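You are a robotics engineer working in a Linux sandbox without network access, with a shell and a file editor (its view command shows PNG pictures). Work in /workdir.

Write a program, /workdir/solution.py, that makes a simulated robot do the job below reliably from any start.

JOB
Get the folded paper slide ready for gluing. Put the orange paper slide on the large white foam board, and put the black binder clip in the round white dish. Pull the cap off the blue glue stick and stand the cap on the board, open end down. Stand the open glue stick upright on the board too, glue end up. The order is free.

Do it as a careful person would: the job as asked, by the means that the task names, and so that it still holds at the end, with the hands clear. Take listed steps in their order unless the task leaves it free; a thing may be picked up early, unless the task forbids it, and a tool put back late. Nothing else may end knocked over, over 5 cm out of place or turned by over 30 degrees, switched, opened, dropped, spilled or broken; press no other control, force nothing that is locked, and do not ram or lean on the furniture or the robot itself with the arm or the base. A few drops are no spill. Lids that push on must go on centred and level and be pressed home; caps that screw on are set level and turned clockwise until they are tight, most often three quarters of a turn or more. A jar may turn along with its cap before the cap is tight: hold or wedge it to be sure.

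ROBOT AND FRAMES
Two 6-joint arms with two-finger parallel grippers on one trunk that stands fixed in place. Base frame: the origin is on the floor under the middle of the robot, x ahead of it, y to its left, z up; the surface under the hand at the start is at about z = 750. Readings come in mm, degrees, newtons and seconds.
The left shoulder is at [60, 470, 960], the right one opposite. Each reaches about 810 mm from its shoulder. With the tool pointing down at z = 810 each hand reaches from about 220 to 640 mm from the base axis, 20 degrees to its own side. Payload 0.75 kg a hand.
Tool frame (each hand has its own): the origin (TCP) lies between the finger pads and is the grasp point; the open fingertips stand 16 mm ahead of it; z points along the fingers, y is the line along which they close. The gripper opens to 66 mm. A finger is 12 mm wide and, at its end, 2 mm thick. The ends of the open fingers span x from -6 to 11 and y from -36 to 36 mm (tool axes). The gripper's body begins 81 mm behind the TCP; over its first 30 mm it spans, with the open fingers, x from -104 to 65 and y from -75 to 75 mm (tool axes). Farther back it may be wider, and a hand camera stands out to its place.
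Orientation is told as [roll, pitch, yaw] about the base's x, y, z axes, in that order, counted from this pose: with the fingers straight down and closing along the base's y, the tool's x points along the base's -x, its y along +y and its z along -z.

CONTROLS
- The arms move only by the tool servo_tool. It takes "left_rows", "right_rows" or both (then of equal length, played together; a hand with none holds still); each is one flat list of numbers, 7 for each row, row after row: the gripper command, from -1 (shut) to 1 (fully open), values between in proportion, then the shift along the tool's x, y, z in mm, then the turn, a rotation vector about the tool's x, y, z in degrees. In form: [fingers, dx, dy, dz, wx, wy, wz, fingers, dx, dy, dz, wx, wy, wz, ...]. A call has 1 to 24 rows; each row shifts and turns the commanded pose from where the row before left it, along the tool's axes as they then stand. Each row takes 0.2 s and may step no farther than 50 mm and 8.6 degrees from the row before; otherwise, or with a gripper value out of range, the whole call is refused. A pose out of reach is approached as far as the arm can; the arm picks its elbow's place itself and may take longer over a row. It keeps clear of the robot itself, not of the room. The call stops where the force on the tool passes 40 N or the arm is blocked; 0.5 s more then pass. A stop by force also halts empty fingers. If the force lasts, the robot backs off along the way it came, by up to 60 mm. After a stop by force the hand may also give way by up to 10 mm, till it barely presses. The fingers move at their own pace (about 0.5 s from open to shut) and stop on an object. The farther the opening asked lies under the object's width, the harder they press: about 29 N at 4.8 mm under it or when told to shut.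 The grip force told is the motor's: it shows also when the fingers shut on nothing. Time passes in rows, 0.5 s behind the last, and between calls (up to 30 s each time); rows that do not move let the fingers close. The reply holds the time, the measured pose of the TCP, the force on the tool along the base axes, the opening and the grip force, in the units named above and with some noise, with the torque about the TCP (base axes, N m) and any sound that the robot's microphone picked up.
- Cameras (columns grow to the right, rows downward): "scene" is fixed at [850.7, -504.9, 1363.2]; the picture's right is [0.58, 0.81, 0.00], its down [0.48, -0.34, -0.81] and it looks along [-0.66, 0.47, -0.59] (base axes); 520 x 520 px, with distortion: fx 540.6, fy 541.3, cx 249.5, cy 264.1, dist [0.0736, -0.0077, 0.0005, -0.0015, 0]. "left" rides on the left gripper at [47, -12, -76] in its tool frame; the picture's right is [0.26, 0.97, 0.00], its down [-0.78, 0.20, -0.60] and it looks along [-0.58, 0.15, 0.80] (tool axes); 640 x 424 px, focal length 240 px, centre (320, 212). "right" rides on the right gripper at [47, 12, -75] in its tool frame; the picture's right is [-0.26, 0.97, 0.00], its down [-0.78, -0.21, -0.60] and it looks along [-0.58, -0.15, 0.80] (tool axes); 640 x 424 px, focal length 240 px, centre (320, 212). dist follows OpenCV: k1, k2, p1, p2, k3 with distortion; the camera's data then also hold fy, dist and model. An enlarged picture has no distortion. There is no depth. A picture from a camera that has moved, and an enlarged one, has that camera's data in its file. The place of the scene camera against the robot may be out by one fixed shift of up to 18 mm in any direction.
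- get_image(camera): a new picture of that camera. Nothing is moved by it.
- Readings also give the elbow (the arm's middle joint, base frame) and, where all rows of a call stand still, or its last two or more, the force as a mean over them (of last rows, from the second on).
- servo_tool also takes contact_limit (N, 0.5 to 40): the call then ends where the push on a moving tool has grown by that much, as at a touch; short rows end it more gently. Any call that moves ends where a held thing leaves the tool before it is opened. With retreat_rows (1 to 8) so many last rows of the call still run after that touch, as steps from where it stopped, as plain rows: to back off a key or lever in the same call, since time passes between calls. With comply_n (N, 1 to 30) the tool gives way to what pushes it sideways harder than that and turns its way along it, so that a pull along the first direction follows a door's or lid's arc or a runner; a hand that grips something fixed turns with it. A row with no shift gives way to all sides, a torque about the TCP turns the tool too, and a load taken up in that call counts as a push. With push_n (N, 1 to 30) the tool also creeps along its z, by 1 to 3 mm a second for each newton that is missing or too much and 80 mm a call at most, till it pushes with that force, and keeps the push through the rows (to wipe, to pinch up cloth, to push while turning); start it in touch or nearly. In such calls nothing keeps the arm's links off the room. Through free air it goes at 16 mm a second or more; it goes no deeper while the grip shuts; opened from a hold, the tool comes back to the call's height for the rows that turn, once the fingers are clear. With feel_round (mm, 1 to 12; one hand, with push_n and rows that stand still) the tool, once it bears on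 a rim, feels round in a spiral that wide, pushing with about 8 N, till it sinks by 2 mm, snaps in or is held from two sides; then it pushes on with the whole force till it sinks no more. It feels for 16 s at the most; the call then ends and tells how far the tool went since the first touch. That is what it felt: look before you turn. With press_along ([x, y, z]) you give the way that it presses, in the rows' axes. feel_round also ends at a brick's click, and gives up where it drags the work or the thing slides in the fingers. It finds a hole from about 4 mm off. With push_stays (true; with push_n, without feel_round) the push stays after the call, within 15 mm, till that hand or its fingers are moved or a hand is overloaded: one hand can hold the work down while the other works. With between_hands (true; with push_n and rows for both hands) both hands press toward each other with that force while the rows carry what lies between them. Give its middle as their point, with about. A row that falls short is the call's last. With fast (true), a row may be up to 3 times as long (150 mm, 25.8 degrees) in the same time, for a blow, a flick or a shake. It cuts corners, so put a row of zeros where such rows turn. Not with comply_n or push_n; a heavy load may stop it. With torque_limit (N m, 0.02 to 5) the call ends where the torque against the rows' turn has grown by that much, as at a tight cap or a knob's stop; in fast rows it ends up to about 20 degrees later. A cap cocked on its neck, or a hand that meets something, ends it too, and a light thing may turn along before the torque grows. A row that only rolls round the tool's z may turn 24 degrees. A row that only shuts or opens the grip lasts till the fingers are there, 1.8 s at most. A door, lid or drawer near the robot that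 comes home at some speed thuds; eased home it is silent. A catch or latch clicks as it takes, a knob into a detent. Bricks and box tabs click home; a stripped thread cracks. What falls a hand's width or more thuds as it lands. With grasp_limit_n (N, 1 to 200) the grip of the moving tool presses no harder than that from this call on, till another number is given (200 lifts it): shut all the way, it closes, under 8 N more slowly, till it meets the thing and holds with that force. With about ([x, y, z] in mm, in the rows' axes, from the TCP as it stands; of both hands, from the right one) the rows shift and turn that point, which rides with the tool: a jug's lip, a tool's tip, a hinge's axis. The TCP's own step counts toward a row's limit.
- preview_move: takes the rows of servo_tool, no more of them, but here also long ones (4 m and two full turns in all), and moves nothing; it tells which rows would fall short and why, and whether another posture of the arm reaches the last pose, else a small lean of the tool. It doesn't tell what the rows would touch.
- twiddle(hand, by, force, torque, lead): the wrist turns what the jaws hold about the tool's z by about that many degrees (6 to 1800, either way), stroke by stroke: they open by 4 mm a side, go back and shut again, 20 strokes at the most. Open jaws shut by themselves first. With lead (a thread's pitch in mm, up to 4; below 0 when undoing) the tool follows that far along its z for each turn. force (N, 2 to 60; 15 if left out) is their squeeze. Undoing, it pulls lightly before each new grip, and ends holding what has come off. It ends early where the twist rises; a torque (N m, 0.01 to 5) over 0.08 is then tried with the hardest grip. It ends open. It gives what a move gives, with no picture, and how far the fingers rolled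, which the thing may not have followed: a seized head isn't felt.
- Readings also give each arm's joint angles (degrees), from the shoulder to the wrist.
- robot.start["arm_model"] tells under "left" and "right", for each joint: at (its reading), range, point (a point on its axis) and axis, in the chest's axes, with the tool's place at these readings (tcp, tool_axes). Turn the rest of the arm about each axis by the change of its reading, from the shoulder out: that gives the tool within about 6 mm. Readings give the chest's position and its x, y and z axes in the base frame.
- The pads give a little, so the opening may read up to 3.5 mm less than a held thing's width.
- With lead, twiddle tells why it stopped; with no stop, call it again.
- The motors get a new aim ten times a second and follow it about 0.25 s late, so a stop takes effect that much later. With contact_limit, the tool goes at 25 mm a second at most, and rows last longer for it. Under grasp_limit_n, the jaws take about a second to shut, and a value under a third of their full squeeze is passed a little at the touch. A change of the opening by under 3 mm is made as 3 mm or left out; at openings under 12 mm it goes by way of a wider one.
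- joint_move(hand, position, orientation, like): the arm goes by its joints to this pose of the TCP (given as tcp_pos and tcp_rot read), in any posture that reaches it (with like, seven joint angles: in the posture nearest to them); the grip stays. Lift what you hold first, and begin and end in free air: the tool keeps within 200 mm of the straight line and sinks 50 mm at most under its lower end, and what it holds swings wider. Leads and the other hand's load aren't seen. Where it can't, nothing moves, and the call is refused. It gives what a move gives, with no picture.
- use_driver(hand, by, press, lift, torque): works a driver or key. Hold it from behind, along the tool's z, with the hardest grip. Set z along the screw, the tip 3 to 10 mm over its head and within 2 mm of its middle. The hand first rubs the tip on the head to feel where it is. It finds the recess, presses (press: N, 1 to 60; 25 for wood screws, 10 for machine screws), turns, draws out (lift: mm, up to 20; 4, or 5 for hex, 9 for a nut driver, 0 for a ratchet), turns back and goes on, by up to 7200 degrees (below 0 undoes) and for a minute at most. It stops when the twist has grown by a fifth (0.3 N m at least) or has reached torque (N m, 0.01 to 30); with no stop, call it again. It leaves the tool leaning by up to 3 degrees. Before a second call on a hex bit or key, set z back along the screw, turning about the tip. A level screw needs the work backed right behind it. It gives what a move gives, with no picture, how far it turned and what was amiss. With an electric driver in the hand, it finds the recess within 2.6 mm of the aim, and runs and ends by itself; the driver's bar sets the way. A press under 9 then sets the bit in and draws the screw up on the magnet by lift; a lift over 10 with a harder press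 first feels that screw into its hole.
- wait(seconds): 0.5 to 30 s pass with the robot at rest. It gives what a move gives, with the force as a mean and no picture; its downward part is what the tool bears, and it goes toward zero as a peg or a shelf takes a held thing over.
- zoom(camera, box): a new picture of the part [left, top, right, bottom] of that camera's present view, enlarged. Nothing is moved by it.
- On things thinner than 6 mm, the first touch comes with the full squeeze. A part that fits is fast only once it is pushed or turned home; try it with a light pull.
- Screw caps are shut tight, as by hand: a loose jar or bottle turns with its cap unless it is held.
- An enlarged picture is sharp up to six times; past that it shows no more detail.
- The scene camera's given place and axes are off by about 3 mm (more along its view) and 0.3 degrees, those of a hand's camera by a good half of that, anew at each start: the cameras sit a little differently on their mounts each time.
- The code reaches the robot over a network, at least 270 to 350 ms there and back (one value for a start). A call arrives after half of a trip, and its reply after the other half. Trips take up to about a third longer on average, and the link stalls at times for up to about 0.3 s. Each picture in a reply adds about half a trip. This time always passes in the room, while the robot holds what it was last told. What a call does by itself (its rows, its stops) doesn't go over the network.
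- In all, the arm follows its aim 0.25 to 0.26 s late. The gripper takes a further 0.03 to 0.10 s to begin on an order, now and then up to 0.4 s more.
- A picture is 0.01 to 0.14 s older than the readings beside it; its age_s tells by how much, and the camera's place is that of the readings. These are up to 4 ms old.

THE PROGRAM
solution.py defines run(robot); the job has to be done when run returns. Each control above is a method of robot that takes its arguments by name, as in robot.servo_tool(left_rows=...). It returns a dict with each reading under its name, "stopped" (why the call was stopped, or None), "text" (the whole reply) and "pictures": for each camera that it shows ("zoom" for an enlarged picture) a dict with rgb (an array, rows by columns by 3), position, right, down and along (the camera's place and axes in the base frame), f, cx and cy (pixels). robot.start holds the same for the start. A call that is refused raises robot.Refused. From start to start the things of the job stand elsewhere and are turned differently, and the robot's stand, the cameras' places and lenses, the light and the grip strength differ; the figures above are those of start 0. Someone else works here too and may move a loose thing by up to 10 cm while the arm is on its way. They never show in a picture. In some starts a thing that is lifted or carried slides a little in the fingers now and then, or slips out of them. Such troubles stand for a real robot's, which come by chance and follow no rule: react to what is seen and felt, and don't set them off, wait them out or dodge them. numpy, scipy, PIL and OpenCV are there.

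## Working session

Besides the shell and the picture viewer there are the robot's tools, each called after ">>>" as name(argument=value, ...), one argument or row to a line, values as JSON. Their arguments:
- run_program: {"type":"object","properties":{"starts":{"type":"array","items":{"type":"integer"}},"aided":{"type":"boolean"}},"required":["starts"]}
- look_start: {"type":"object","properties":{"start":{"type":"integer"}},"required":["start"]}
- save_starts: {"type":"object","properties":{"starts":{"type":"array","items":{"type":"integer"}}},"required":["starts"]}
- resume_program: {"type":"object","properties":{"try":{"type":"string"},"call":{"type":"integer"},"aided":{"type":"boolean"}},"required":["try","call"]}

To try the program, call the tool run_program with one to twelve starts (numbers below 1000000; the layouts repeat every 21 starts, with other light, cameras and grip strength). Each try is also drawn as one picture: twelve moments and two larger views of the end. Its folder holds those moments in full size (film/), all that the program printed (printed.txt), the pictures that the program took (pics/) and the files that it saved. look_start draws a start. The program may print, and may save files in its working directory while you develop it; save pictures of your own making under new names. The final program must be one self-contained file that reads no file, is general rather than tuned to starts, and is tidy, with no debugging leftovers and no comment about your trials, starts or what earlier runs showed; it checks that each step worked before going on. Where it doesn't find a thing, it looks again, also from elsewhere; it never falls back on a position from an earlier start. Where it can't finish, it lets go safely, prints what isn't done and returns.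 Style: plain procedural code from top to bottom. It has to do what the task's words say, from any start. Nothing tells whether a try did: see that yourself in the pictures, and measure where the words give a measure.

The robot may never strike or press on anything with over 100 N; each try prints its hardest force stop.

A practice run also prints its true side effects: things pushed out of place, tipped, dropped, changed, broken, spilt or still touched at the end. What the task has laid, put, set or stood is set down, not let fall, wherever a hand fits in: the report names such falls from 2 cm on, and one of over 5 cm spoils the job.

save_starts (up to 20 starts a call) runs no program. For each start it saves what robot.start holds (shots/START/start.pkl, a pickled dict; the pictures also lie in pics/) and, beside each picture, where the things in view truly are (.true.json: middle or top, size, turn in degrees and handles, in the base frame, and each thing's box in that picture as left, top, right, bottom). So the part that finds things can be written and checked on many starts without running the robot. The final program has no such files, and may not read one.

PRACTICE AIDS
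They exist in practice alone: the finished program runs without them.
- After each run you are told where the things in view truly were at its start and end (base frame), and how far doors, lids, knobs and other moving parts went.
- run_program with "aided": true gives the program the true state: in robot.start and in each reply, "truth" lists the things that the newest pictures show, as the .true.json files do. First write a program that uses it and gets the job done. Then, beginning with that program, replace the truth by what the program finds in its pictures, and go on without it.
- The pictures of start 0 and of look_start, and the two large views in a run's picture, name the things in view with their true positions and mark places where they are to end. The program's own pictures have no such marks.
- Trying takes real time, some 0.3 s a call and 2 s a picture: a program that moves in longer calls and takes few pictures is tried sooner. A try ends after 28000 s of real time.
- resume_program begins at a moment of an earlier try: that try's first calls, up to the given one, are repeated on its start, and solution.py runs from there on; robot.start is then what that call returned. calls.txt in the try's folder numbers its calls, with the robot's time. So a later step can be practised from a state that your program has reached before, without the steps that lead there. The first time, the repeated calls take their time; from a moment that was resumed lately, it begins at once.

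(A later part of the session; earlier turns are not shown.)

```bash
cd /workdir && cat src/20_vision.py src/25_things.py
```

```text
# ---------------------------------------------------------------- outlines

def colours_of(view):
    """Masks of the things' colours, judged against the wood of the table."""
    if "colours" not in view:
        red, green, blue = cv2.split(np.log(cv2.GaussianBlur(view["rgb"].astype(np.float32), (0, 0), 0.6) + 8))
        light, warmth = (red + green + blue) / 3, red - blue
        wood = (warmth > 0.15) & (warmth < 0.8) & (red - green > 0.2 * warmth) & (light > 4.2)
        light = light - (np.median(light[wood]) if wood.mean() > 0.02 else 5.0)
        warmth = warmth - (np.median(warmth[wood]) if wood.mean() > 0.02 else 0.42)
        darkness = -(light + np.maximum(warmth, 0)) * (warmth > -0.72)
        view["colours"] = {"orange": (warmth > np.maximum(0.27 - 0.6 * light, 0.07)) & (red - green > 0.25 * (red - blue)),
                           "blue": warmth < -0.72,
                           "black": darkness > 0.8,
                           "pale": (warmth < -0.2) & (warmth > -0.72) & (light > -0.9),
                           "white": (warmth < -0.32) & (warmth > -0.72) & (light > -0.4),
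                           "wood": (np.abs(warmth) < 0.15) & (light > -0.6),
                           "dim": light < -0.5, "hollow": light < -1.55,
                           "light": light, "warmth": warmth, "darkness": darkness}
    return view["colours"]


def filled(mask, crack=3):
    """A mask with its cracks and holes closed."""
    closed = cv2.morphologyEx(mask.astype(np.uint8), cv2.MORPH_CLOSE, np.ones((crack, crack), np.uint8))
    return cv2.drawContours(closed, cv2.findContours(closed, cv2.RETR_EXTERNAL, cv2.CHAIN_APPROX_SIMPLE)[0], -1, 1, -1)


def finger_parts(opening):
    """Convex parts of both fingers in tool axes: the two blades first."""
    return [np.array(part) * [1, side, 1] + [0, side * opening / 2, 0] for part in (BLADE, KNUCKLE) for side in (-1, 1)]


def hull_of(view, camera, points):
    pixels = project(view, camera, points)
    return pixels[cv2.convexHull(pixels.astype(np.float32), returnPoints=False)[:, 0]]


def outside_by(hull, pixels):
    """How far pixels lie outside a convex outline; below zero inside."""
    along = np.roll(hull, -1, axis=0) - hull
    normals = along[:, ::-1] * [1, -1] / (np.linalg.norm(along, axis=1, keepdims=True) + 1e-9)
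    return np.max(pixels @ normals.T - np.sum(hull * normals, axis=1), axis=1)


def open_sight(view):
    """Mask of what the camera's own fingers do not hide."""
    sight = np.ones(view["rgb"].shape[:2], np.uint8)
    if "mount" in view:
        for part in finger_parts(view["opening"]):
            cv2.fillConvexPoly(sight, np.int32(hull_of(view, view["mount"], part)), 0)
        sight = cv2.erode(sight, np.ones((2 * int(view["f"] / 60) + 1,) * 2, np.uint8))
    return sight > 0


def paint(view, camera, parts, pixels, softness):
    """How much of a thing's colour shows at these pixels. Its parts are (points, coloured), each convex."""
    shade = np.zeros(len(pixels))
    for points, coloured in sorted(parts, key=lambda part: -np.linalg.norm(part[0].mean(0) - camera[0])):
        cover = 0.5 - 0.5 * np.tanh(0.85 * outside_by(hull_of(view, camera, points), pixels) / softness)
        shade += cover * (coloured - shade)
    return shade


def window_round(view, camera, parts, margin, count):
    """An even sample of the pixels round a thing, which of them are in the picture, and the thing's size in pixels."""
    limit = np.array(view["rgb"].shape[1::-1])
    pixels = np.clip(project(view, camera, np.vstack([points for points, coloured in parts if coloured])), -limit, 2 * limit)
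    size = np.sqrt(np.prod(np.ptp(pixels, axis=0)) + 1)
    low, high = np.int32(pixels.min(0) - margin * size - 2), np.int32(pixels.max(0) + margin * size + 2)
    step = max(1, int(np.sqrt(np.prod(high - low) / count)))
    pixels = np.mgrid[low[0]:high[0]:step, low[1]:high[1]:step].reshape(2, -1).T
    return pixels, np.all((pixels >= 0) & (pixels < limit), axis=1), size


def edge_of(sight, parts, blur):
    """Pixels along the edge of a thing as it is thought to be, how much of its colour they show, and how softly."""
    view, camera, mask, seen = sight
    pixels, inside, size = window_round(view, camera, parts, 0.2, 12000)
    softness = max(0.8, min(blur * size, 7.0), 0.012 * size)
    weight = cv2.GaussianBlur(seen.astype(np.float32), (0, 0), softness)
    shown = cv2.GaussianBlur((mask & seen).astype(np.float32), (0, 0), softness) / (weight + 1e-6)
    pixels = pixels[inside]
    pixels = pixels[seen[pixels[:, 1], pixels[:, 0]]]
    pixels = pixels[np.abs(paint(view, camera, parts, pixels, 2 * softness) - 0.5) < 0.48]
    pixels = pixels[::len(pixels) // 900 + 1]
    return pixels, shown[pixels[:, 1], pixels[:, 0]], softness


def overlap_of(sights, parts, least_seen):
    """How well a thing and the masks of its colour overlap, from 0 to 1, if at least such a share of it is seen."""
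    both = either = whole = 0
    for view, camera, mask, seen in sights:
        pixels, inside, _ = window_round(view, camera, parts, 0.15, 3000)
        due = paint(view, camera, parts, pixels, 0.3) > 0.5
        columns, rows = (pixels * inside[:, None]).T
        shown, visible = mask[rows, columns], seen[rows, columns] & inside
        both += np.mean(due & shown & visible)
        either += np.mean((due | shown) & visible)
        whole += np.mean(due)
    return both / max(either, least_seen * whole, 1e-6)


def fit_outline(sights, parts_at, guess, blurs=(0.06, 0.0), stay=0.01, least_seen=0.5):
    """Fit the figures that place a thing to sights of it, each (view, camera, mask of its colour, mask of what is seen).

    The figures stay near the guess with the given weight. Returns them and the overlap.
    """
    for blur in blurs:
        edges = [edge_of(sight, parts_at(guess), blur) for sight in sights]
        if sum(len(pixels) for pixels, _, _ in edges) < 20:
            return guess, 0.0

        def misses(change):
            parts = parts_at(guess + change)
            return np.concatenate([paint(*sight[:2], parts, pixels, softness) - shown
                                   for sight, (pixels, shown, softness) in zip(sights, edges)] + [stay * change])

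        guess = guess + least_squares(misses, np.zeros(len(guess)), method="lm", x_scale=1.0, ftol=1e-3,
                                      max_nfev=20 * len(guess)).x
    return guess, overlap_of(sights, parts_at(guess), least_seen)


def fit_fingers(state, hand, views):
    """Find how far a hand's camera sits from its given place, by where the open fingertips show."""
    view = views[0]
    mask = np.all([colours_of(other)["dim"] for other in views], axis=0)
    tips = np.zeros(mask.shape, np.uint8)
    for blade in finger_parts(view["opening"])[:2]:
        cv2.fillConvexPoly(tips, np.int32(hull_of(view, view["mount"], 0.6 * blade[:2].mean(0) + 0.4 * blade)), 1)
    seen = cv2.dilate(tips, np.ones((21, 21), np.uint8)) > 0
    solid = cv2.morphologyEx(mask.astype(np.uint8), cv2.MORPH_CLOSE, np.ones((15, 15), np.uint8)) > 0

    def blades(shift):
        return [(blade - shift, True) for blade in finger_parts(view["opening"])[:2]]

    shift, _ = fit_outline([(view, view["mount"], solid, seen)], blades, np.zeros(3), (0.02, 0.0))
    if np.linalg.norm(shift) < 11:
        state[hand]["camera_shift"] = shift


# ---------------------------------------------------------------- the things

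def drum(radius, low, high, top_radius=None):
    ring = np.array([level(angle) for angle in range(0, 360, 15)])
    return np.vstack([ring * radius + low * UP, ring * (top_radius or radius) + high * UP])


def mirrored(corners):
    return np.array([(x, side * y, z) for x, y, z in corners for side in (-1, 1)], float)


# Each thing's colour and its convex parts as (corners, coloured), from the middle of its foot. The main part is first.
TUBE = [(drum(10, 0, 12), False), (drum(10, 12, 17), True), (drum(10, 17, 53), False)]
SHAPES = {
    "board": ("white", [(mirrored([(x, 120, z) for x in (-85, 85) for z in (0, 5)]), True)]),
    "dish": ("pale", [(drum(42, 0, 46, 44.5), True)]),
    "slide": ("orange", [(mirrored([(-63, 14, 0), (-64.5, 19.5, 8.5), (36, 14, 16), (34.5, 19, 24.5)]), True),
                         (mirrored([(36, 14, 16), (46, 14, 0), (58, 14, 0), (57, 14, 16)]), True)]),
    "clip": ("black", [(mirrored([(-9.5, 16, 0), (-9.5, 16, 2), (9.5, 16, 0), (7.5, 16, 13.5)]), True)]),
    "shut stick": ("blue", [(drum(10.2, 53, 83, 10.5), True)] + TUBE),
    "open stick": ("blue", [(drum(10, 53, 70, 8.2), True), (drum(6.5, 69.9, 70), False)] + TUBE),
    "cap": ("blue", [(drum(10.5, 0, 23), True)]),
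}
CLIP_WIRES = mirrored([(9, 7, 0), (20, 8, 0), (28, 5, 0), (12, 7, 14), (22, 6, 24)])
ROUND = ("shut stick", "open stick", "cap")
STANDING, LYING = np.eye(3), turn([0, 90, 0])
WORK_BOX = (200, 700, -470, 420)
BLACK_DEPTHS = (0.6, 0.8, 1.0, 1.2)


def placed(name, point, axes):
    return [(corners @ axes.T + point, coloured) for corners, coloured in SHAPES[name][1]]


def corners_of(name, point, axes):
    parts = [corners for corners, _ in SHAPES[name][1]] + ([CLIP_WIRES] if name == "clip" else [])
    return np.vstack(parts) @ axes.T + point


def middle_of(name, place):
    return place[0] + place[1] @ SHAPES[name][1][0][0].mean(0)


def stands(place):
    return place[1][2, 2] > 0.9


def lies(place):
    return abs(place[1][2, 2]) < 0.5


def on_board(state, points, margin=0.0):
    board = state["places"].get("board")
    return board is not None and bool(np.all(np.abs((points - board[0]) @ board[1])[..., :2] < [85 - margin, 120 - margin]))


def in_dish(state, point):
    return "dish" in state["places"] and apart(point, state["places"]["dish"][0]) < 36


def ground_at(state, name, point):
    """Height of what a thing rests on at this place."""
    if name != "board" and on_board(state, point):
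        return TABLE + 5
    return TABLE + 8 if name == "clip" and in_dish(state, point) else TABLE


def covered_by(view, camera, corners):
    """Mask of a convex body."""
    return cv2.fillConvexPoly(np.zeros(view["rgb"].shape[:2], np.uint8), np.int32(hull_of(view, camera, corners)), 1) > 0


def grown(corners, factor):
    return corners.mean(0) + factor * (corners - corners.mean(0))


def stands_out(view, camera, corners):
    """Whether a body shows much darker than what is round it, as shade does not; from 0 to 1."""
    darkness, body = colours_of(view)["darkness"], covered_by(view, camera, corners)
    border = covered_by(view, camera, grown(corners, 1.5)) & ~body & open_sight(view)
    if not (body.any() and border.any()):
        return 0.0
    return np.clip((np.median(darkness[body]) - np.percentile(darkness[border], 70)) / 0.45, 0, 1)


def sights_of(state, view, name):
    """What a view shows of a thing's colour, and where it can tell. Black is taken at several depths, as shade comes near it."""
    colours, camera, seen = colours_of(view), camera_of(state, view), open_sight(view)
    twin = {"cap": "open stick", "open stick": "cap"}.get(name)
    if twin in state["places"]:
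        for corners, coloured in placed(twin, *state["places"][twin]):
            seen &= ~covered_by(view, camera, grown(corners, 1.35 if coloured else 1.0))
    if name == "board":
        seen &= colours["white"] | ~(colours["pale"] | colours["black"])
    masks = [colours[SHAPES[name][0]]]
    if name == "cap":
        masks = [masks[0] | colours["hollow"] & (cv2.dilate(np.uint8(masks[0]), np.ones((21, 21), np.uint8)) > 0)]
    if name == "clip":
        masks = [filled(colours["darkness"] * seen > depth, 5 if "mount" in view else 3) > 0 for depth in BLACK_DEPTHS]
    return [(view, camera, mask & seen, seen) for mask in masks]


def fit_resting(state, sights, name, point, rest, blurs=(0.06, 0.0)):
    """Fit a thing that rests with about these axes, its main part near a point. Returns its place and the overlap."""
    corners = corners_of(name, np.zeros(3), rest)
    ground = ground_at(state, name, point - middle_of(name, (0, rest)) + corners.mean(0)) - corners[:, 2].min()
    fallen = lies((point, rest))

    def place(figures):
        axes = turn([0, 0, figures[2]]) @ rest if len(figures) > 2 else rest
        return at_height(figures[:2] - middle_of(name, (0, axes))[:2], ground), axes

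    figures = np.r_[point[:2], [0.0] if fallen or name not in ROUND else []]
    figures, overlap = fit_outline(sights, lambda guess: placed(name, *place(guess)), figures, blurs,
                                   least_seen=0.85 if fallen else 0.6)
    if name == "clip" and blurs:
        overlap *= stands_out(*sights[0][:2], placed(name, *place(figures))[0][0])
    return place(figures), overlap - (0.06 / len(sights) if fallen else 0)


def fit_likeliest(state, sights, name, starts, count):
    """Fits from the few of these starts, each (point, axes), that overlap best as they are."""
    ranked = sorted(starts, key=lambda start: -fit_resting(state, sights, name, *start, ())[1])
    return [fit_resting(state, sights, name, *start) for start in ranked[:count]]


def blob_place(view, camera, body, middle, area):
    """The place on the table where a body would show as this blob, or None. A flat view tells the range by size."""
    ray, centre = rays_of(view, camera, middle)[0], body.mean(0)

    def area_at(point):
        return cv2.contourArea(hull_of(view, camera, body - centre + point).astype(np.float32))

    point = meet_level(camera[0], ray, TABLE + centre[2])
    if ray[2] > -0.25 * np.linalg.norm(ray):
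        point = camera[0] + 300 * ray * np.sqrt(area_at(camera[0] + 300 * ray) / area)
    inside = WORK_BOX[0] < point[0] < WORK_BOX[1] and WORK_BOX[2] < point[1] < WORK_BOX[3]
    if inside and abs(point[2] - TABLE - centre[2]) < 25 and 0.15 < area / (area_at(point) + 1) < 2.5:
        return at_height(point, TABLE)
    return None


def spot_dish(state, view, near, within):
    """The place where a pale ring as wide and as high as the dish's rim shows best, and how much of it does."""
    box, step, edge = WORK_BOX, 2, 50
    if near is not None:
        box, step = (near[0] - within, near[0] + within, near[1] - within, near[1] + within), 1
    grid = table_grid(np.add(box, [-edge, edge, -edge, edge]))[::step, ::step] + np.float32(46 * UP)
    pixels = project(view, camera_of(state, view), grid).astype(np.float32)
    colours = colours_of(view)
    seen = open_sight(view)
    light, warmth, pale, hidden = (cv2.remap(np.float32(layer), pixels[..., 0], pixels[..., 1], cv2.INTER_LINEAR)
                                   for layer in (colours["light"], colours["warmth"], colours["pale"] & seen, ~seen))
    edge, shown, due = edge // step, 0, 0

    def ring(layer, radius, angle):
        i, j = edge + np.int32(np.round(radius / step * level(angle)[:2]))
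        return layer[i:layer.shape[0] - 2 * edge + i, j:layer.shape[1] - 2 * edge + j]

    for angle in range(0, 360, 10):
        rim = ring(light, 42.5, angle)
        outer = np.maximum(rim - ring(light, 48, angle), ring(warmth, 48, angle) - ring(warmth, 42.5, angle))
        inner = rim - ring(light, 37, angle)
        shown = shown + ring(pale, 42.5, angle) * (np.clip(outer / 0.2, 0, 1) + np.clip(inner / 0.15, 0, 1)) / 2
        due = due + 1 - ring(hidden, 42.5, angle)
    score = shown / np.maximum(due, 24)
    i, j = np.unravel_index(cv2.GaussianBlur(score, (0, 0), 1.5 / step).argmax(), score.shape)
    return (at_height(grid[edge + i, edge + j], TABLE), STANDING), float(score[i, j])


def spot(state, views, name, near=None, within=140.0):
    """Fits of a thing to these views, anywhere on the table or near a point, as (place, overlap); the best first."""
    if name == "dish":
        return [spot_dish(state, views[0], near, within)]
    fits, rests = [], (STANDING, LYING) if name in ROUND else (STANDING,)
    for sights, rest in itertools.product(zip(*(sights_of(state, view, name) for view in views)), rests):
        body = SHAPES[name][1][0][0] @ rest.T - corners_of(name, np.zeros(3), rest)[:, 2].min() * UP
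        yaws = [0] if rest is STANDING and name in ROUND else range(0, 360, 20)
        for view, camera, mask, _ in sights:
            solid = cv2.morphologyEx(filled(mask), cv2.MORPH_OPEN, np.ones((3, 3), np.uint8))
            _, _, stats, middles = cv2.connectedComponentsWithStats(solid)
            for area, middle in zip(stats[1:, cv2.CC_STAT_AREA], middles[1:]):
                point = blob_place(view, camera, body, middle, area) if area > 25 else None
                if point is None or (name == "clip" and in_dish(state, point)):
                    continue
                if near is None or apart(point, near) < within:
                    points = [point + nearer * level(heading_of(camera[0] - point)) for nearer in (0, 6, 12, 18)]
                    starts = [(point, turn([0, 0, yaw]) @ rest) for point in points for yaw in yaws]
                    fits += fit_likeliest(state, sights, name, starts, 1 + len(yaws) // 4)
    distinct = []
    for place, overlap in sorted(fits, key=lambda fit: -fit[1]):
        if all(apart(place[0], better[0]) > 25 for better, _ in distinct):
            distinct.append((place, overlap))
    return distinct


def refit(state, view, name):
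    """Fit a thing in a view, starting from its known place. Returns its place and the overlap."""
    place = state["places"][name]
    points = [middle_of(name, place) + [x, y, 0] for x in (0, -7, 7) for y in (0, -7, 7)]
    rests = [turn([0, 0, yaw]) @ place[1] for yaw in ((0, 180) if name == "clip" else (0,))]
    fits = [fit for sight in sights_of(state, view, name) for rest in rests
            for fit in fit_likeliest(state, [sight], name, [(point, rest) for point in points], 1)]
    return max(fits, key=lambda fit: fit[1])


def right_way_round(state, views, place):
    """A cap's place, turned end for end if the black of its hollow shows so: its outline is the same both ways."""
    point, axes = place
    evidence = 0.0
    for view, (end, sign) in itertools.product(views, ((0, 1), (23, -1))):
        camera = camera_of(state, view)
        ray = point + end * axes[:, 2] - camera[0]
        facing = sign * axes[:, 2] @ ray / np.linalg.norm(ray)
        if facing > 0.2:
            black = share_of(view, camera, colours_of(view)["hollow"], drum(2, end, end, 5) @ axes.T + point)
            note("hollow", end, facing, black)
            evidence += sign * facing * (black - 0.35)
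    return place if evidence >= 0 else (point + 23 * axes[:, 2], axes @ turn([180, 0, 0]))


def shows_wires(state, view):
    """Whether the clip's wires show in the dish as thin bright lines; the shade of its wall makes none."""
    camera, middle = camera_of(state, view), state["places"]["dish"][0]
    grid = table_grid((-40, 41, -40, 41)) + np.float32(at_height(middle, 14))
    pixels = project(view, camera, grid).astype(np.float32)
    light = cv2.remap(colours_of(view)["light"], pixels[..., 0], pixels[..., 1], cv2.INTER_LINEAR)
    lines = cv2.morphologyEx(light, cv2.MORPH_TOPHAT, np.ones((7, 7), np.uint8)) > 0.25
    for z, radius in ((14, 30), (46, 36)):
        lines &= np.linalg.norm((meet_level(camera[0], grid - camera[0], TABLE + z) - middle)[..., :2], axis=-1) < radius
    note("wires", lines.sum())
    return lines.sum() > 45


def fit_held(state, view):
    """Measure how far a held round thing has slid or swung in the fingers. Returns its place in tool axes and the overlap."""
    name, (point, axes) = state[view["camera"]]["held"]
    sight = view, view["mount"], *sights_of(state, view, name)[0][2:]

    def place(figures):
        along, aside, twist = figures[0] * axes[:, 2], [0, figures[1], 0], turn([0, figures[2], 0])
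        return PAD + aside + twist @ (point + along - PAD), twist @ axes

    stay = np.array([0.15, 0.15, 1.0 if name == "cap" else 0.15])
    figures, overlap = fit_outline([sight], lambda guess: placed(name, *place(guess)), np.zeros(3), stay=stay)
    return place(figures * [1, 0, 1]), overlap


def share_of(view, camera, mask, points):
    """The share of the points in open sight at which a mask is set."""
    pixels = np.int32(project(view, camera, points))
    columns, rows = pixels[np.all((pixels >= 0) & (pixels < mask.shape[::-1]), axis=1)].T
    return mask[rows, columns][open_sight(view)[rows, columns]].sum() / max(open_sight(view)[rows, columns].sum(), 1)


def share_shown(state, view):
    """How much of the held thing's colour shows where it should."""
    name, held = state[view["camera"]]["held"]
    corners = placed(name, *held)[0][0]
    inside = np.random.default_rng(0).dirichlet(np.ones(len(corners)), 400) @ corners
    share = share_of(view, view["mount"], colours_of(view)[SHAPES[name][0]], inside)
    note("share", share)
    return share
```

```bash
cd /workdir && cat src/30_handling.py
```

```text
# ---------------------------------------------------------------- room to move

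def between(a, b, count):
    return np.linspace(np.array(a, float), np.array(b, float), count)


def hand_cloud(opening):
    """Points on the outside of a hand, in tool axes."""
    blades = finger_parts(opening)[:2]
    edges = [between(blade[a], blade[b], 12) for blade in blades for a, b in ((0, 3), (0, 4), (1, 2), (1, 5))]
    rail = [between((x, -75, z), (x, 75, z), 9) for x in (-30, 30) for z in (-81, -110)]
    cameras = [between((-104, y, z), (65, y, z), 10) for y in (-32, 0, 32) for z in (-81, -110)]
    return np.vstack(edges + rail + cameras + finger_parts(opening)[2:])


def room_round(state, points, skip=()):
    """How far these points keep from the robot's plinth and from the known things, but for those to skip."""
    room = np.maximum(points[:, 0] - PLINTH[0], points[:, 2] - PLINTH[1]).min()
    for name, place in state["places"].items():
        if name != "board" and name not in skip:
            corners = corners_of(name, *place)
            outline = corners[cv2.convexHull(np.float32(corners[:, :2]), returnPoints=False)[:, 0], :2]
            room = min(room, np.maximum(outside_by(outline, points[:, :2]), points[:, 2] - corners[:, 2].max()).min())
    return room


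def hand_fits(state, hand, tcp, axes, opening, skip, room=4.0):
    """Whether a hand reaches a pose, has room there and can draw back from it."""
    cloud = hand_cloud(opening) @ axes.T + tcp
    if cloud[cloud @ axes[:, 2] < tcp @ axes[:, 2] - 40, 2].min() < TABLE + 10:
        return False
    if any(np.linalg.norm(tcp - (HAND_LENGTH + back) * axes[:, 2] - state[hand]["shoulder"]) > REACH for back in (0, 60)):
        return False
    if any(room_round(state, cloud - back * axes[:, 2], skip) < room for back in (0, 30, 60, 100)):
        return False
    far = tcp - LOOK_BACK * axes[:, 2]
    return all(posture_for(state, hand, point, axes) is not None for point in (tcp, far, at_height(far, max(far[2], CLEAR))))


def park(state, hand):
    point = np.array([280.0, np.sign(state[hand]["shoulder"][1]) * 440, 1000])
    if np.linalg.norm(pose_of(state, hand)[0] - point) > 20:
        travel(state, hand, point, attitude(-point[1] / 44))


def other(hand):
    return HANDS[hand == "left"]


# ---------------------------------------------------------------- finding

def look_at(state, point, distance=150.0, tilts=(0, 15, 30), across=None):
    """A view of a place past all known things, from the nearer hand or across an earlier view; or None."""
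    ways = []
    for hand, tilt, swerve in itertools.product([across["camera"]] if across else HANDS, tilts, range(-90, 91, 30)):
        shoulder = state[hand]["shoulder"]
        axes = attitude(heading_of(point - shoulder) + swerve, tilt)
        tcp = at_height(point, TABLE + 25) + axes @ [28, 0, -distance]
        sight = between(at_height(point, TABLE + 10), tcp + axes @ state[hand]["camera_place"], 20)
        cost = 40 * tilts.index(tilt) + abs(swerve) / 4 + apart(point, shoulder) / 5
        cost += 100 * (room_round(state, sight, ["dish", "clip"] if in_dish(state, point) else []) < 12)
        if across:
            cost += 150 * (level(heading_of(sight[-1] - point)) @ level(heading_of(across["position"] - point))) ** 2
        ways.append((cost, hand, tcp, axes))
    for _, hand, tcp, axes in sorted(ways, key=lambda way: way[0]):
        if room_round(state, hand_cloud(WIDE) @ axes.T + tcp) > 30 and posture_for(state, hand, tcp, axes) is not None:
            park(state, other(hand))
            travel(state, hand, tcp, axes)
            if state[hand]["opening"] < WIDE and state[hand]["held"] is None:
                grip(state, hand, WIDE)
            return look(state, hand)
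    return None


def best_fit(state, views, names, near, within=140.0):
    """The best fit among the named things, as (name, place, overlap)."""
    fits = [(name, *fit) for name in names for fit in spot(state, views, name, near, within)] if all(views) else []
    return max(fits, key=lambda fit: fit[2], default=(None, None, 0.0))


def confirm(state, names, point):
    """Look at a place from close by. Notes and returns the name of the thing that is there, or None.

    From one side a round thing that lies can look like one that stands, so it is looked at from two.
    """
    tilts = (35, 20, 0) if names[0] in ROUND else (0, 15, 30)
    for _ in range(3):
        views = [look_at(state, point, 220.0 if "board" in names else 150.0, tilts)]
        name, place, overlap = best_fit(state, views, names, point)
        note(names, point, name, place, overlap)
        if overlap < (0.25 if name in ROUND else 0.5):
            return None
        seen_from, point = point, middle_of(name, place)
        if apart(point, seen_from) < 35:
            break
    if name in ROUND:
        views.append(look_at(state, point, 150.0, tilts, views[0]))
        name, place, overlap = best_fit(state, views, names, point)
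        note("both", name, place, overlap)
    if overlap < (0.58 if name in ROUND else 0.68):
        return None
    state["places"][name] = right_way_round(state, views, place) if name == "cap" else place
    return name


def hints(state, names):
    """Places where a thing may be, each view being taken only when those before it gave nothing."""
    for hand in HANDS:
        park(state, hand)
    for point in [None] + [np.array([x, y, TABLE]) for y in (0, 220, -220, -400) for x in (340, 540)]:
        view = snap(state, "scene") if point is None else look_at(state, point, 240.0)
        fits = [(name, *fit) for name in names for fit in spot(state, [view], name)] if view else []
        for name, place, overlap in sorted(fits, key=lambda fit: -fit[2])[:3]:
            if overlap > 0.5:
                yield middle_of(name, place)


def find(state, *names):
    """Find a thing, in one of its forms, where it was last seen or else anywhere. Returns the form's name or None."""
    last = [middle_of(name, state["places"].pop(name)) for name in names if name in state["places"]]
    last += [state["lost"].pop(name) for name in names if name in state["lost"]]
    for point in itertools.chain(last, hints(state, names)):
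        name = confirm(state, names, point)
        if name is not None:
            return name
    print("the %s is not to be found" % names[0])
    return None


# ---------------------------------------------------------------- taking and setting down

def grips_on(state, name):
    """Ways to take a thing where it is, as (cost, TCP, tool axes)."""
    point, axes = state["places"][name]
    if name == "slide":
        yaw = heading_of(axes[:, 0])
        ways = [(abs(along - 6) + tilt / 2 + abs(lean - 30) / 2, (along, side * 16.3, 13.6 + 0.16 * along), 15.5,
                 attitude(yaw + flip, tilt, -side * lean * (-1 if flip else 1)))
                for along in (6, -8, 20, -22) for side in (-1, 1) for flip in (0, 180) for tilt in (0, 15, 30)
                for lean in (30, 15)]
    elif name == "clip":
        yaw = heading_of(axes[:, 0])
        ways = [(tilt ** 2 / 100 + skew ** 2 / 12 + abs(lean) * 2, (2, 0, 5), 14, attitude(yaw + flip + skew, tilt, lean))
                for flip in (0, 180) for tilt in (0, 10, 20, 30, 40, 50, -15) for skew in (0, -10, 10, -18, 18, -26, 26)
                for lean in (0, -8, 8)]
    elif lies((point, axes)):
        ways = [(abs(tilt + 35) / 2, (0, 0, LYING_GRIP[name]), PAD[2], attitude(heading_of(axes[:, 2]) + flip, tilt))
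                for flip in (0, 180) for tilt in (-35, -30, 0, 20, 40)]
    elif stands((point, axes)):
        ways = [((45 - tilt) / 2, (0, 0, GRIP_HEIGHT[name]), PAD[2], attitude(heading, tilt))
                for heading in range(-180, 180, 15) for tilt in (45, 30, 15, 0)]
    else:
        ways = [(0, (0, 0, 10), PAD[2], attitude(heading, tilt)) for heading in range(-180, 180, 15) for tilt in (55, -35)]
    grips = []
    for cost, hold, depth, tool in ways:
        tcp = point + axes @ hold - tool @ [PAD[0], 0, depth]
        tips = np.vstack([blade[:2] for blade in finger_parts(WIDTH[name])[:2]]) @ tool.T + tcp
        grips.append((cost, tcp + max(0.0, ground_at(state, name, point) + 1.5 - tips[:, 2].min()) * UP, tool))
    return grips


def in_tool(place, tcp, axes):
    return axes.T @ (place[0] - tcp), axes.T @ place[1]


def release_pose(state, name, held, axes, goal):
    """The tool pose nearest to these axes that rests a held thing at the goal. Into the dish the fingers go straight."""
    point, into_dish = goal[0], name == "clip" and in_dish(state, goal[0])
    axes = swing(-axes[:, 2] if into_dish else axes @ held[1][:, 2], goal[1][:, 2]) @ axes
    corners = corners_of(name, axes @ held[0], axes @ held[1])
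    middle = axes[:, 0] if into_dish else axes @ held[0] if name in ROUND else (corners.min(0) + corners.max(0)) / 2
    return at_height(point - middle, ground_at(state, name, point) - corners[:, 2].min()), axes


def carry_path(state, hand, name, held, start, end, q):
    """Joint postures that carry a thing from one tool pose to above another, low but clear of all; or None."""
    cloud = np.vstack([hand_cloud(WIDTH[name]), corners_of(name, *held)])
    spin = turn_between(start[1], end[1])
    count = int(max(apart(start[0], end[0]) / 12, np.linalg.norm(spin) / 4)) + 1
    poses, heights = [], []
    for share in np.arange(count + 1) / count:
        tcp, axes = start[0] + share * (end[0] - start[0]), turn(share * spin) @ start[1]
        points = cloud @ axes.T + at_height(tcp, 0)
        z = TABLE + 5 + CARRY_HEIGHT[name] - points[:, 2].min()
        while room_round(state, points + z * UP, [name]) < min(10, 3 + apart(tcp, start[0]), 3 + apart(tcp, end[0])):
            z += 4
        poses.append((tcp, axes))
        heights.append(z)
    heights = np.maximum(heights, [start[0][2]] + [0] * count)
    heights = [max(z - 8 * max(0, abs(i - k) - 1) for k, z in enumerate(heights)) for i in range(count + 1)]
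    rise = [(at_height(start[0], z), start[1]) for z in np.arange(start[0][2] + 4, heights[0], 6)]
    path, arm = [], state[hand]
    for tcp, axes in rise + [(at_height(tcp, z), axes) for (tcp, axes), z in zip(poses, heights)]:
        q = inverse(arm, tcp, axes, q, error_of(state, hand))
        if q is None or q[4] < 8 or np.any(q < arm["range"][:, 0] + 3) or np.any(q > arm["range"][:, 1] - 3):
            return None
        path.append(q)
    return path


def good_end(state, hand, name, held, tcp, axes, point):
    """Whether a thing that is let go near a point at this tool pose has room, and is on the board wholly or not at all."""
    corners = corners_of(name, tcp + axes @ held[0], axes @ held[1])
    skip = [name, "dish"] if name == "clip" and in_dish(state, point) else [name]
    clear = on_board(state, corners, 12) or not any(on_board(state, corner, -10) for corner in corners[::5])
    return (clear and room_round(state, corners, skip) > 18 and (name == "slide" or abs(axes[2, 1]) < 0.3)
            and hand_fits(state, hand, tcp, axes, OPENING[name], skip))


def pull_poses(state, point):
    """Tool poses at which the right hand holds the tube of a stick that stands here and the left its cap, or None."""
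    for heading in (90, 75, 60, 105, 45):
        poses = {}
        for hand, axes, height in (("right", attitude(heading, 57), 33), ("left", attitude(-90, 45), GRIP_HEIGHT["shut stick"])):
            tcp = at_height(point, ground_at(state, "shut stick", point) + height) - axes @ PAD
            if hand_fits(state, hand, tcp, axes, OPENING["shut stick"], ["shut stick"]):
                poses[hand] = tcp, axes
        if len(poses) == 2:
            return poses
    return None


def goals_for(state, name):
    """The places where a thing may end, the best first. The shut stick goes only where both hands can open it."""
    support, spots = DESTINATION[name]
    if support not in state["places"]:
        return []
    point, axes = state["places"][support]
    axes = turn([0, 0, wrap(heading_of(axes[:, 0]), 180)])
    points = [point + axes @ [x, y, 0] for x, y in spots]
    return [(point, STANDING) for point in points if name != "shut stick" or pull_poses(state, point)]


def stopovers(state, name):
    """Places on the table that both hands reach, away from where the thing is."""
    points = sorted((np.array([x, y, TABLE]) for x in (340, 390, 440) for y in (-80, -40, 0, 40)),
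                    key=lambda point: apart(point, (390, -20)))
    return [(point, STANDING) for point in points if apart(point, state["places"][name][0]) > 30]


def lying_places(state, name):
    """Places where a round thing can be laid so that a hand can then stand it up."""
    points = [state["places"][name][0]] + [point for point, _ in stopovers(state, name)[::4]]
    places = [(at_height(point, ground_at(state, name, point) + 10.5), turn([0, 0, yaw]) @ LYING)
              for point in points for yaw in range(0, 360, 30)] if name in ROUND else []
    goals = goals_for(state, name)[:3] + stopovers(state, name)[:3]
    able = [bool(plan_grip(dict(state, places={**state["places"], name: place}), name, goals)) for place in places]
    return [place for i, place in enumerate(places) if all(able[i - i % 12 + (i + side) % 12] for side in (-1, 0, 1))]


def plan_carry(state, hand, name, held, start, q, goals):
    """The first goal that a held thing can be carried to from a tool pose, as (goal, tool axes, path); or None."""
    for goal, spin in itertools.product(goals, sorted(range(-180, 180, 20), key=abs)):
        end = release_pose(state, name, held, turn([0, 0, spin]) @ start[1], goal)
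        path = good_end(state, hand, name, held, *end, goal[0]) and carry_path(state, hand, name, held, start, end, q)
        if path:
            return goal, end[1], path
    return None


def plan_grip(state, name, goals):
    """The easiest grip with which a thing can be taken to one of the goals, as (hand, TCP, tool axes); or None."""
    ways, grips = [], grips_on(state, name) if goals else []
    for hand, (cost, tcp, axes) in itertools.product(HANDS, grips):
        shoulder = state[hand]["shoulder"]
        twist = abs(wrap(heading_of(np.cross(axes[:, 1], UP)) + np.sign(shoulder[1]) * 60))
        ways.append((cost + twist / 8 + max(apart(tcp, shoulder), apart(goals[0][0], shoulder)) / 10, hand, tcp, axes))
    fitting = (way[1:] for way in sorted(ways, key=lambda way: way[0]) if hand_fits(state, *way[1:], OPENING[name], [name]))
    for hand, tcp, axes in itertools.islice(fitting, 40):
        held = in_tool(state["places"][name], tcp, axes)
        if plan_carry(state, hand, name, held, (tcp, axes), posture_for(state, hand, tcp, axes), goals):
            return hand, tcp, axes
    return None


def take(state, hand, name, tcp, axes, force=200.0):
    """Close in on a thing, measuring its place on the way, and grip it."""
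    for back in (LOOK_BACK, 45.0, 0.0):
        if back == LOOK_BACK:
            travel(state, hand, tcp - back * axes[:, 2], axes)
            grip(state, hand, WIDE)
        else:
            line(state, hand, tcp - back * axes[:, 2], axes, step=12)
        settle(state, hand, tcp - back * axes[:, 2], axes, within=1.0 if back == 0 else 2.5)
        if back == 0:
            break
        before = state["places"][name]
        place, overlap = refit(state, look(state, hand), name)
        note(hand, back, name, place, overlap)
        if overlap < 0.6 or apart(middle_of(name, place), middle_of(name, before)) > 15:
            raise Failed("the %s is no longer where it was" % name)
        state["places"][name] = place
        tcp, axes = regrip(state, name, before, tcp, axes)
        if back < LOOK_BACK:
            grip(state, hand, OPENING[name])
    opening = grip(state, hand, 0, force)
    note("gripped", opening, pose_of(state, hand)[0] - tcp)
    if abs(opening - WIDTH[name]) > 4.5:
        raise Failed("the fingers did not close on the %s" % name)
    held = in_tool(state["places"][name], tcp if name in ROUND else pose_of(state, hand)[0], axes)
    state[hand]["held"] = name, held


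def regrip(state, name, before, tcp, axes):
    """A tool pose that was meant for a thing's earlier place, moved along to its present one."""
    place = state["places"][name]
    axis = 2 if lies(place) else 0
    spin = turn([0, 0, wrap(heading_of(place[1][:, axis]) - heading_of(before[1][:, axis]), 180)])
    return middle_of(name, place) + spin @ (tcp - middle_of(name, before)), spin @ axes


def check_hold(state, hand):
    """Make sure that the thing is still in the fingers, and note how it sits there. Returns the hand's view."""
    name, held = state[hand]["held"]
    view = snap(state, hand)
    if abs(state["now"][hand + "_opening"] - WIDTH[name]) > 4.5 or (name == "slide" and share_shown(state, view) < 0.5):
        lose(state, hand)
    if name in ROUND:
        place, overlap = fit_held(state, view)
        note("held", name, place[0] - held[0], turn_between(held[1], place[1]), overlap)
        if overlap > 0.7:
            state[hand]["held"] = name, place
    return view


def goal_stays(state, view, name, goal):
    """Whether the dish or the board still shows where the goal is."""
    if name == "clip" and in_dish(state, goal):
        place, score = spot_dish(state, view, goal, 12)
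        note("dish", place, score)
        return score > 0.4 and apart(place[0], goal) < 6
    if name == "clip" or not on_board(state, goal):
        return True
    ring = np.array([at_height(goal, TABLE + 5) + 22 * level(angle) for angle in range(0, 360, 10)])
    bare = share_of(view, camera_of(state, view), colours_of(view)["wood"], ring)
    note("bare", bare)
    return bare < 0.35


def follow_goal(state, hand, view, support):
    """Find the dish or the board after it has been moved, if need be by lifting the hand with its load."""
    print("the %s has been moved" % support)
    near = state["places"][support][0]
    _, place, overlap = max((best_fit(state, [each], [support], near) for each in (view, snap(state, "scene"))),
                            key=lambda fit: fit[2])
    note("moved", support, place, overlap)
    if overlap > 0.68:
        state["places"][support] = place
    else:
        line(state, hand, at_height(pose_of(state, hand)[0], CLEAR + 50))
        find(state, support)


def open_and_leave(state, hand):
    """Open the fingers, note where the thing is left, and draw the hand back."""
    arm = state[hand]
    tcp, axes = pose_of(state, hand)
    if arm["held"] is not None:
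        name, (point, turned) = arm["held"]
        state["places"][name], arm["held"] = (tcp + axes @ point, axes @ turned), None
        grip(state, hand, WIDTH[name] + 8 if in_dish(state, tcp) else OPENING[name])
    elif arm["opening"] == 0:
        grip(state, hand, state["now"][hand + "_opening"] + 12)
    if tcp[2] < CLEAR - 10:
        line(state, hand, tcp - 30 * axes[:, 2] + 3 * UP, axes, step=6, learn=False)
        line(state, hand, tcp - LOOK_BACK * axes[:, 2], axes)


def carry(state, hand, fallbacks):
    """Carry the held thing to above a goal of its own, or else of these. Returns that goal and the tool's axes."""
    for _ in range(3):
        park(state, other(hand))
        name, held = state[hand]["held"]
        plan = plan_carry(state, hand, name, held, pose_of(state, hand), state[hand]["q"], goals_for(state, name) + fallbacks)
        if plan is None:
            break
        goal, axes, path = plan
        note("carry", name, goal, axes[:, 2])
        follow(state, hand, path[:4])
        check_hold(state, hand)
        follow(state, hand, path[3:])
        view = check_hold(state, hand)
        if goal_stays(state, view, name, goal[0]):
            return goal, axes
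        follow_goal(state, hand, view, DESTINATION[name][0])
    raise Failed("there is no way to carry the %s" % name)


def set_down(state, hand, fallbacks):
    """Carry the held thing to a goal, rest it there and let go."""
    goal, axes = carry(state, hand, fallbacks)
    name, held = state[hand]["held"]
    tcp, axes = release_pose(state, name, held, axes, goal)
    settle(state, hand, at_height(tcp, pose_of(state, hand)[0][2]), axes, within=2.0)
    line(state, hand, tcp + 8 * UP, axes, step=8)
    check_hold(state, hand)
    tcp, axes = release_pose(state, name, state[hand]["held"][1], axes, goal)
    settle(state, hand, tcp + 6 * UP, axes, within=2.0)
    line(state, hand, tcp + (1.5 if in_dish(state, goal[0]) else -1.5) * UP, axes, step=3, learn=False)
    note("down", pose_of(state, hand)[0] - tcp)
    check_hold(state, hand)
    open_and_leave(state, hand)
    state["laid"].add(name)


def move(state, name):
    """Set a thing down where it is to end or, where no hand can do that, where the next grip will be better."""
    for places in (goals_for, stopovers, lying_places):
        goals = places(state, name)
        plan = plan_grip(state, name, goals)
        if plan is not None:
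            break
    else:
        raise Failed("no hand can get at the %s" % name)
    hand, tcp, axes = plan
    note("plan", name, hand, tcp, axes[:, 2], places.__name__)
    fallbacks = stopovers(state, name) if places is goals_for else goals
    park(state, other(hand))
    take(state, hand, name, tcp, axes)
    state["laid"].discard(name)
    set_down(state, hand, fallbacks)
```

```bash
cd /workdir && cat src/40_job.py src/dev_wrap.py build.sh; cat mkfault.py; cat src/fault_body.txt; cat lg.py
```

```text
# ---------------------------------------------------------------- the job

def pull_apart(state):
    """Load the hands against each other, up and down, until the cap comes off. Tells whether it did."""
    rest = {hand: state[hand]["aim"].copy() for hand in HANDS}
    per_newton = {hand: np.degrees(side * chain(state[hand], state[hand]["q"])[2][2] / 1000 / STIFFNESS)
                  for hand, side in zip(HANDS, (1, -1))}

    def spread():
        return pose_of(state, "left")[0][2] - pose_of(state, "right")[0][2]

    before, load = spread(), {}
    for force in range(6, 60, 3):
        load.update({hand: force for hand in HANDS if hand == "left" or spread() - before < 3})
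        if not send(state, {hand: [rest[hand] + load[hand] * per_newton[hand]] * 2 for hand in HANDS}):
            break
        note(force, spread() - before, *[state["now"][hand + "_contact_force"] for hand in HANDS])
        if spread() - before > 15:
            break
    off = spread() - before > 15
    send(state, {hand: [rest[hand]] * 3 for hand in (("right",) if off else HANDS)})
    return off


def uncap(state, poses):
    """Hold the stick down with the right hand, pull the cap off with the left and stand it on the board."""
    park(state, "left")
    before = state["places"]["shut stick"]
    take(state, "right", "shut stick", *poses["right"])
    take(state, "left", "shut stick", *regrip(state, "shut stick", before, *poses["left"]))
    if not pull_apart(state):
        raise Failed("the cap did not come off")
    _, (point, axes) = state["left"]["held"]
    state["left"]["held"] = "cap", (point + 60 * axes[:, 2], axes)
    state["right"]["held"] = "open stick", state["right"]["held"][1]
    state["places"]["open stick"], state["opened"] = state["places"].pop("shut stick"), True
    if "shut stick" in state["laid"]:
        state["laid"].add("open stick")
    line(state, "left", pose_of(state, "left")[0] + 10 * UP, step=8)
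    check_hold(state, "left")
    open_and_leave(state, "right")
    set_down(state, "left", stopovers(state, "open stick"))


def is_on_board(state, name):
    """Whether a thing has been set down and stands wholly on the board."""
    place = state["places"][name]
    return name in state["laid"] and stands(place) and on_board(state, corners_of(name, *place), 3)


def clip_is_in_dish(state):
    middle = state["places"]["dish"][0]
    view = look_at(state, middle)
    if view is None or not shows_wires(state, view):
        return False
    state["places"]["clip"] = middle + 8 * UP, STANDING
    return True


def see_to(state, name):
    """Look at a thing and take the next step with it. Tells whether none is left."""
    survey(state)
    if find(state, DESTINATION[name][0]) is None:
        return False
    if name == "clip" and clip_is_in_dish(state):
        return True
    name = find(state, name, "shut stick") if name == "open stick" and not state["opened"] else find(state, name)
    if name is None:
        return False
    place = state["places"][name]
    if name == "shut stick":
        ready = stands(place) and (is_on_board(state, name) or not goals_for(state, name))
        poses = ready and pull_poses(state, place[0])
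        if poses:
            uncap(state, poses)
            return False
    elif name != "clip" and is_on_board(state, name):
        return True
    move(state, name)
    return False


def is_open(state):
    return state["opened"] or "open stick" in state["places"]


def survey(state):
    """With the hands out of the way, note where the larger things are, as far as they are new or have moved."""
    for hand in HANDS:
        park(state, hand)
    view = snap(state, "scene")
    for name in ("board", "dish", "slide", "clip") + (() if is_open(state) else ("shut stick",)):
        known = middle_of(name, state["places"][name]) if name in state["places"] else None
        fits = [(place, overlap) for place, overlap in spot(state, [view], name, known) if overlap > 0.65]
        if fits and (known is None or all(apart(middle_of(name, place), known) > 15 for place, _ in fits)):
            note("survey", name, *fits[0])
            state["places"][name] = max(fits, key=lambda fit: fit[1] + 0.1 * stands(fit[0]))[0]


def get_ready(state):
    """Map the table and calibrate both arms on it."""
    map_table(state)
    for hand in HANDS:
        views = [as_view(state, hand, state["robot"].start["pictures"][hand])]
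        park(state, hand)
        views.append(snap(state, hand))
        fit_fingers(state, hand, views)
        for view in views:
            calibrate(state, view)


def put_aside(state, hand):
    """Lower the held thing onto the nearest free place."""
    name, held = state[hand]["held"]
    tcp, axes = pose_of(state, hand)
    corners = corners_of(name, tcp + axes @ held[0], axes @ held[1])
    cloud = np.vstack([corners, hand_cloud(WIDTH[name]) @ axes.T + tcp])
    for aside in [radius * level(angle) for radius in (0, 30, 60) for angle in range(0, 360, 45)]:
        down = (ground_at(state, name, corners.mean(0) + aside) - corners[:, 2].min()) * UP
        if down[2] > -3:
            return
        if all(room_round(state, cloud + aside + share * down, [name]) > 4 for share in (0, 0.5, 1)):
            line(state, hand, tcp + aside, axes, step=8)
            line(state, hand, tcp + aside + down, axes, step=6, learn=False)
            return


def let_go(state):
    """Rest whatever the hands hold, open them and draw them back."""
    for hand in HANDS:
        held = state[hand]["held"]
        if held and not state[other(hand)]["held"] and abs(state["now"][hand + "_opening"] - WIDTH[held[0]]) < 4.5:
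            put_aside(state, hand)
        open_and_leave(state, hand)


def attempt(state, step, *arguments):
    """Take a step. Where it goes wrong, say so and let go. Returns what the step returns, else None."""
    for action, given in ((step, arguments), (let_go, ()), (let_go, ())):
        try:
            return action(state, *given)
        except (Failed, state["robot"].Refused) as trouble:
            print(trouble)
    return None


def finish(state, name):
    """Work at one part of the job for as long as it has tries left. Tells whether it is done."""
    while state["tries"][name] > 0 and (name != "cap" or is_open(state)):
        if attempt(state, see_to, name):
            return True
        state["tries"][name] -= 1
    return False


def run(robot):
    state = new_state(robot)
    STATE.append(state)
    attempt(state, get_ready)
    tries = undone = None
    while tries != state["tries"]:      # until a whole round finds nothing more to do
        tries = dict(state["tries"])
        undone = [part for name, part in PARTS.items() if not finish(state, name)]
    for hand in HANDS:
        attempt(state, park, hand)
    print("not done: " + "; ".join(undone) if undone else "all done")


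import pickle,traceback
STATE=[];VIEWS=[];LOG=[]
def note(*a):
    def f(x):
        if isinstance(x,tuple) and len(x)==2 and isinstance(x[0],np.ndarray): return '%s y%.0f up%.1f'%(np.round(x[0],1),heading_of(x[1][:,0] if x[1][2,2]>.5 else x[1][:,2]),x[1][2,2])
        if isinstance(x,np.ndarray): return str(np.round(x,1 if abs(x).max()>1 else 2))
        return '%.2f'%x if isinstance(x,float) else str(x)
    LOG.append('%.0f v%d '%(STATE[0]['now']['clock'],len(VIEWS)-1)+' '.join(f(x) for x in a))
_print=print
def print(*a):
    note('PRINT',*a);_print(*a)
_snap=snap
def snap(state,camera):
    for w in VIEWS[-8:-3]: w.pop('colours',None)
    v=_snap(state,camera);VIEWS.append(v);v['cal']=state['calibration'];v['places']=dict(state['places']);v['held']=state[camera]['held'] if camera!='scene' else None;return v
_look=look
def look(state,hand):
    v=_look(state,hand);v['cal']=state['calibration']
    if not v['matched']: note('unmatched')
    return v
_run=run
def run(robot):
    np.set_printoptions(suppress=True,linewidth=200)
    try: _run(robot)
    finally:
        open('log.txt','w').write('\n'.join(LOG)+'\n')
        pickle.dump(dict(V=[{k:x for k,x in v.items() if k!='colours'} for v in VIEWS],T={},start=dict(robot.start),S={k:v for k,v in STATE[0].items() if k!='robot'}),open('data.pkl','wb'))
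#!/bin/bash
cat src/[0-9]*.py ${1:+src/$1} > solution.py
import json,os,sys
L={}
for k in sorted(map(int,os.listdir('shots'))):
    T={t['name']:t for c in('scene','left','right') for t in json.load(open(f'shots/{k}/pics/000_{c}.true.json'))['things']}
    L[k]=[round(x) for x in T['glue stick']['centre'][:2]+T['ramekin']['centre'][:2]]
F=eval(sys.argv[1])
open('src/dev_fault.py','w').write(open('src/dev_wrap.py').read()+'\nLAYOUTS=%r\nFAULTS=%r\n'%(L,F)+open('src/fault_body.txt').read())
os.system('./build.sh dev_fault.py')
ARMED=[]
def truth_line(reply,names=('glue stick','glue stick cap','binder clip','paper slide','ramekin')):
    tr=reply.get('truth') or []
    tr=tr['things'] if isinstance(tr,dict) else tr
    return '; '.join('%s %s y%s t%s'%(t['name'],np.int32(t['centre']),t.get('yaw'),t.get('tilt')) for t in tr if t['name'] in names and 'centre' in t)
_get_ready=get_ready
def get_ready(state):
    tr=state['robot'].start['truth'];tr=tr['things'] if isinstance(tr,dict) else tr
    T={t['name']:t for t in tr}
    key=np.array(T['glue stick']['centre'][:2]+T['ramekin']['centre'][:2])
    k=min(LAYOUTS,key=lambda k:np.linalg.norm(key-LAYOUTS[k]))
    ARMED.extend(FAULTS.get(k,[]));_print('layout',k,ARMED)
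    _get_ready(state)
def fires(f):
    if f in ARMED:
        ARMED.remove(f);note('FAULT',f);return True
_survey=survey
def survey(state):
    _survey(state)
    note('TRUTH',truth_line(state['robot'].get_image(camera='scene')))
def drop(state,hand):
    grip(state,hand,min(66,WIDTH[state[hand]['held'][0]]+20));grip(state,hand,0);lose(state,hand)
def lay(state,hand,yaws):
    name,held=state[hand]['held']
    goals=[(at_height(p,755+10.5),turn([0,0,y])@LYING) for p,_ in goals_for(state,name) for y in yaws]
    global goals_for_
    keep=globals()['goals_for'];globals()['goals_for']=lambda s,n:goals
    try: _set_down(state,hand,[])
    finally: globals()['goals_for']=keep
_set_down=set_down
def set_down(state,hand,fallbacks):
    name,held=state[hand]['held']
    if fires('drop '+name):
        goal,axes,path=plan_carry(state,hand,name,held,pose_of(state,hand),state[hand]['q'],goals_for(state,name)+fallbacks)
        park(state,other(hand))
        follow(state,hand,path[:max(4,len(path)*6//10)]);drop(state,hand)
    if fires('topple '+name):
        tcp,axes=pose_of(state,hand);line(state,hand,tcp+12*UP,axes@turn([0,28,0]),step=8);drop(state,hand)
    if name=='clip' and fires('dish'):
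        p,a=state['places']['dish'];state['places']['dish']=p+[50,60,0],a
    if fires('board '+name):
        p,a=state['places']['board'];state['places']['board']=p+([-40,-80,0] if name!='slide' else [50,70,0]),a
    _set_down(state,hand,fallbacks)
_see_to=see_to
def see_to(state,*names):
    r=_see_to(state,*names)
    if r and names==('cap',) and fires('topple open'):
        find(state,'open stick');hand,tcp,axes=plan_grip(state,'open stick',goals_for(state,'open stick'))
        park(state,other(hand));take(state,hand,'open stick',tcp,axes)
        tcp,axes=pose_of(state,hand);line(state,hand,tcp+12*UP,axes@turn([0,28,0]),step=8);drop(state,hand)
    return r

_rwr=right_way_round
def right_way_round(state,views,place):
    p,a=_rwr(state,views,place)
    if lies((p,a)) and fires('invert'): return p+23*a[:,2],a@turn([180,0,0])
    return p,a
import re,sys,glob,numpy as np
for f in sorted(sum((glob.glob('runs/%s*/log.txt'%a) for a in sys.argv[1:]),[])):
    out=[]
    for l in open(f):
        l=l.strip()
        m=re.match(r'\d+ v\d+ held (.*?) \[(.*?)\] \[(.*?)\] (.*)',l)
        if m and (np.linalg.norm(np.array(m[2].split(),float))>2.2 or abs(np.array(m[3].split(),float)).max()>3): out.append(l)
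        m=re.match(r'\d+ v\d+ (gripped \S+|down) \[(.*?)\]',l)
        if m and np.linalg.norm(np.array(m[2].split(),float))>3.6: out.append(l)
        m=re.match(r"\d+ v\d+ (\(.*?\)) \[.*?\] .* ([\d.]+)$",l)
        if m and float(m[2])<0.72 and 'clip' not in m[1]: out.append(l)
        m=re.match(r"\d+ v\d+ (left|right) .* ([\d.]+)$",l)
        if m and float(m[2])<0.78: out.append(l)
        m=re.match(r"\d+ v\d+ share (.*)",l)
        if m and float(m[1])<0.68: out.append(l)
        m=re.match(r"\d+ v\d+ bare (.*)",l)
        if m and float(m[1])>0.2: out.append(l)
        if ' survey ' in l and int(l.split()[0])>30 and 'clip' not in l: out.append(l)
        if 'PRINT' in l and 'all done' not in l and 'clip is not to be' not in l: out.append(l)
    print(f[5:-8],*[o[:120] for o in out[:12]],sep='\n   ')
```

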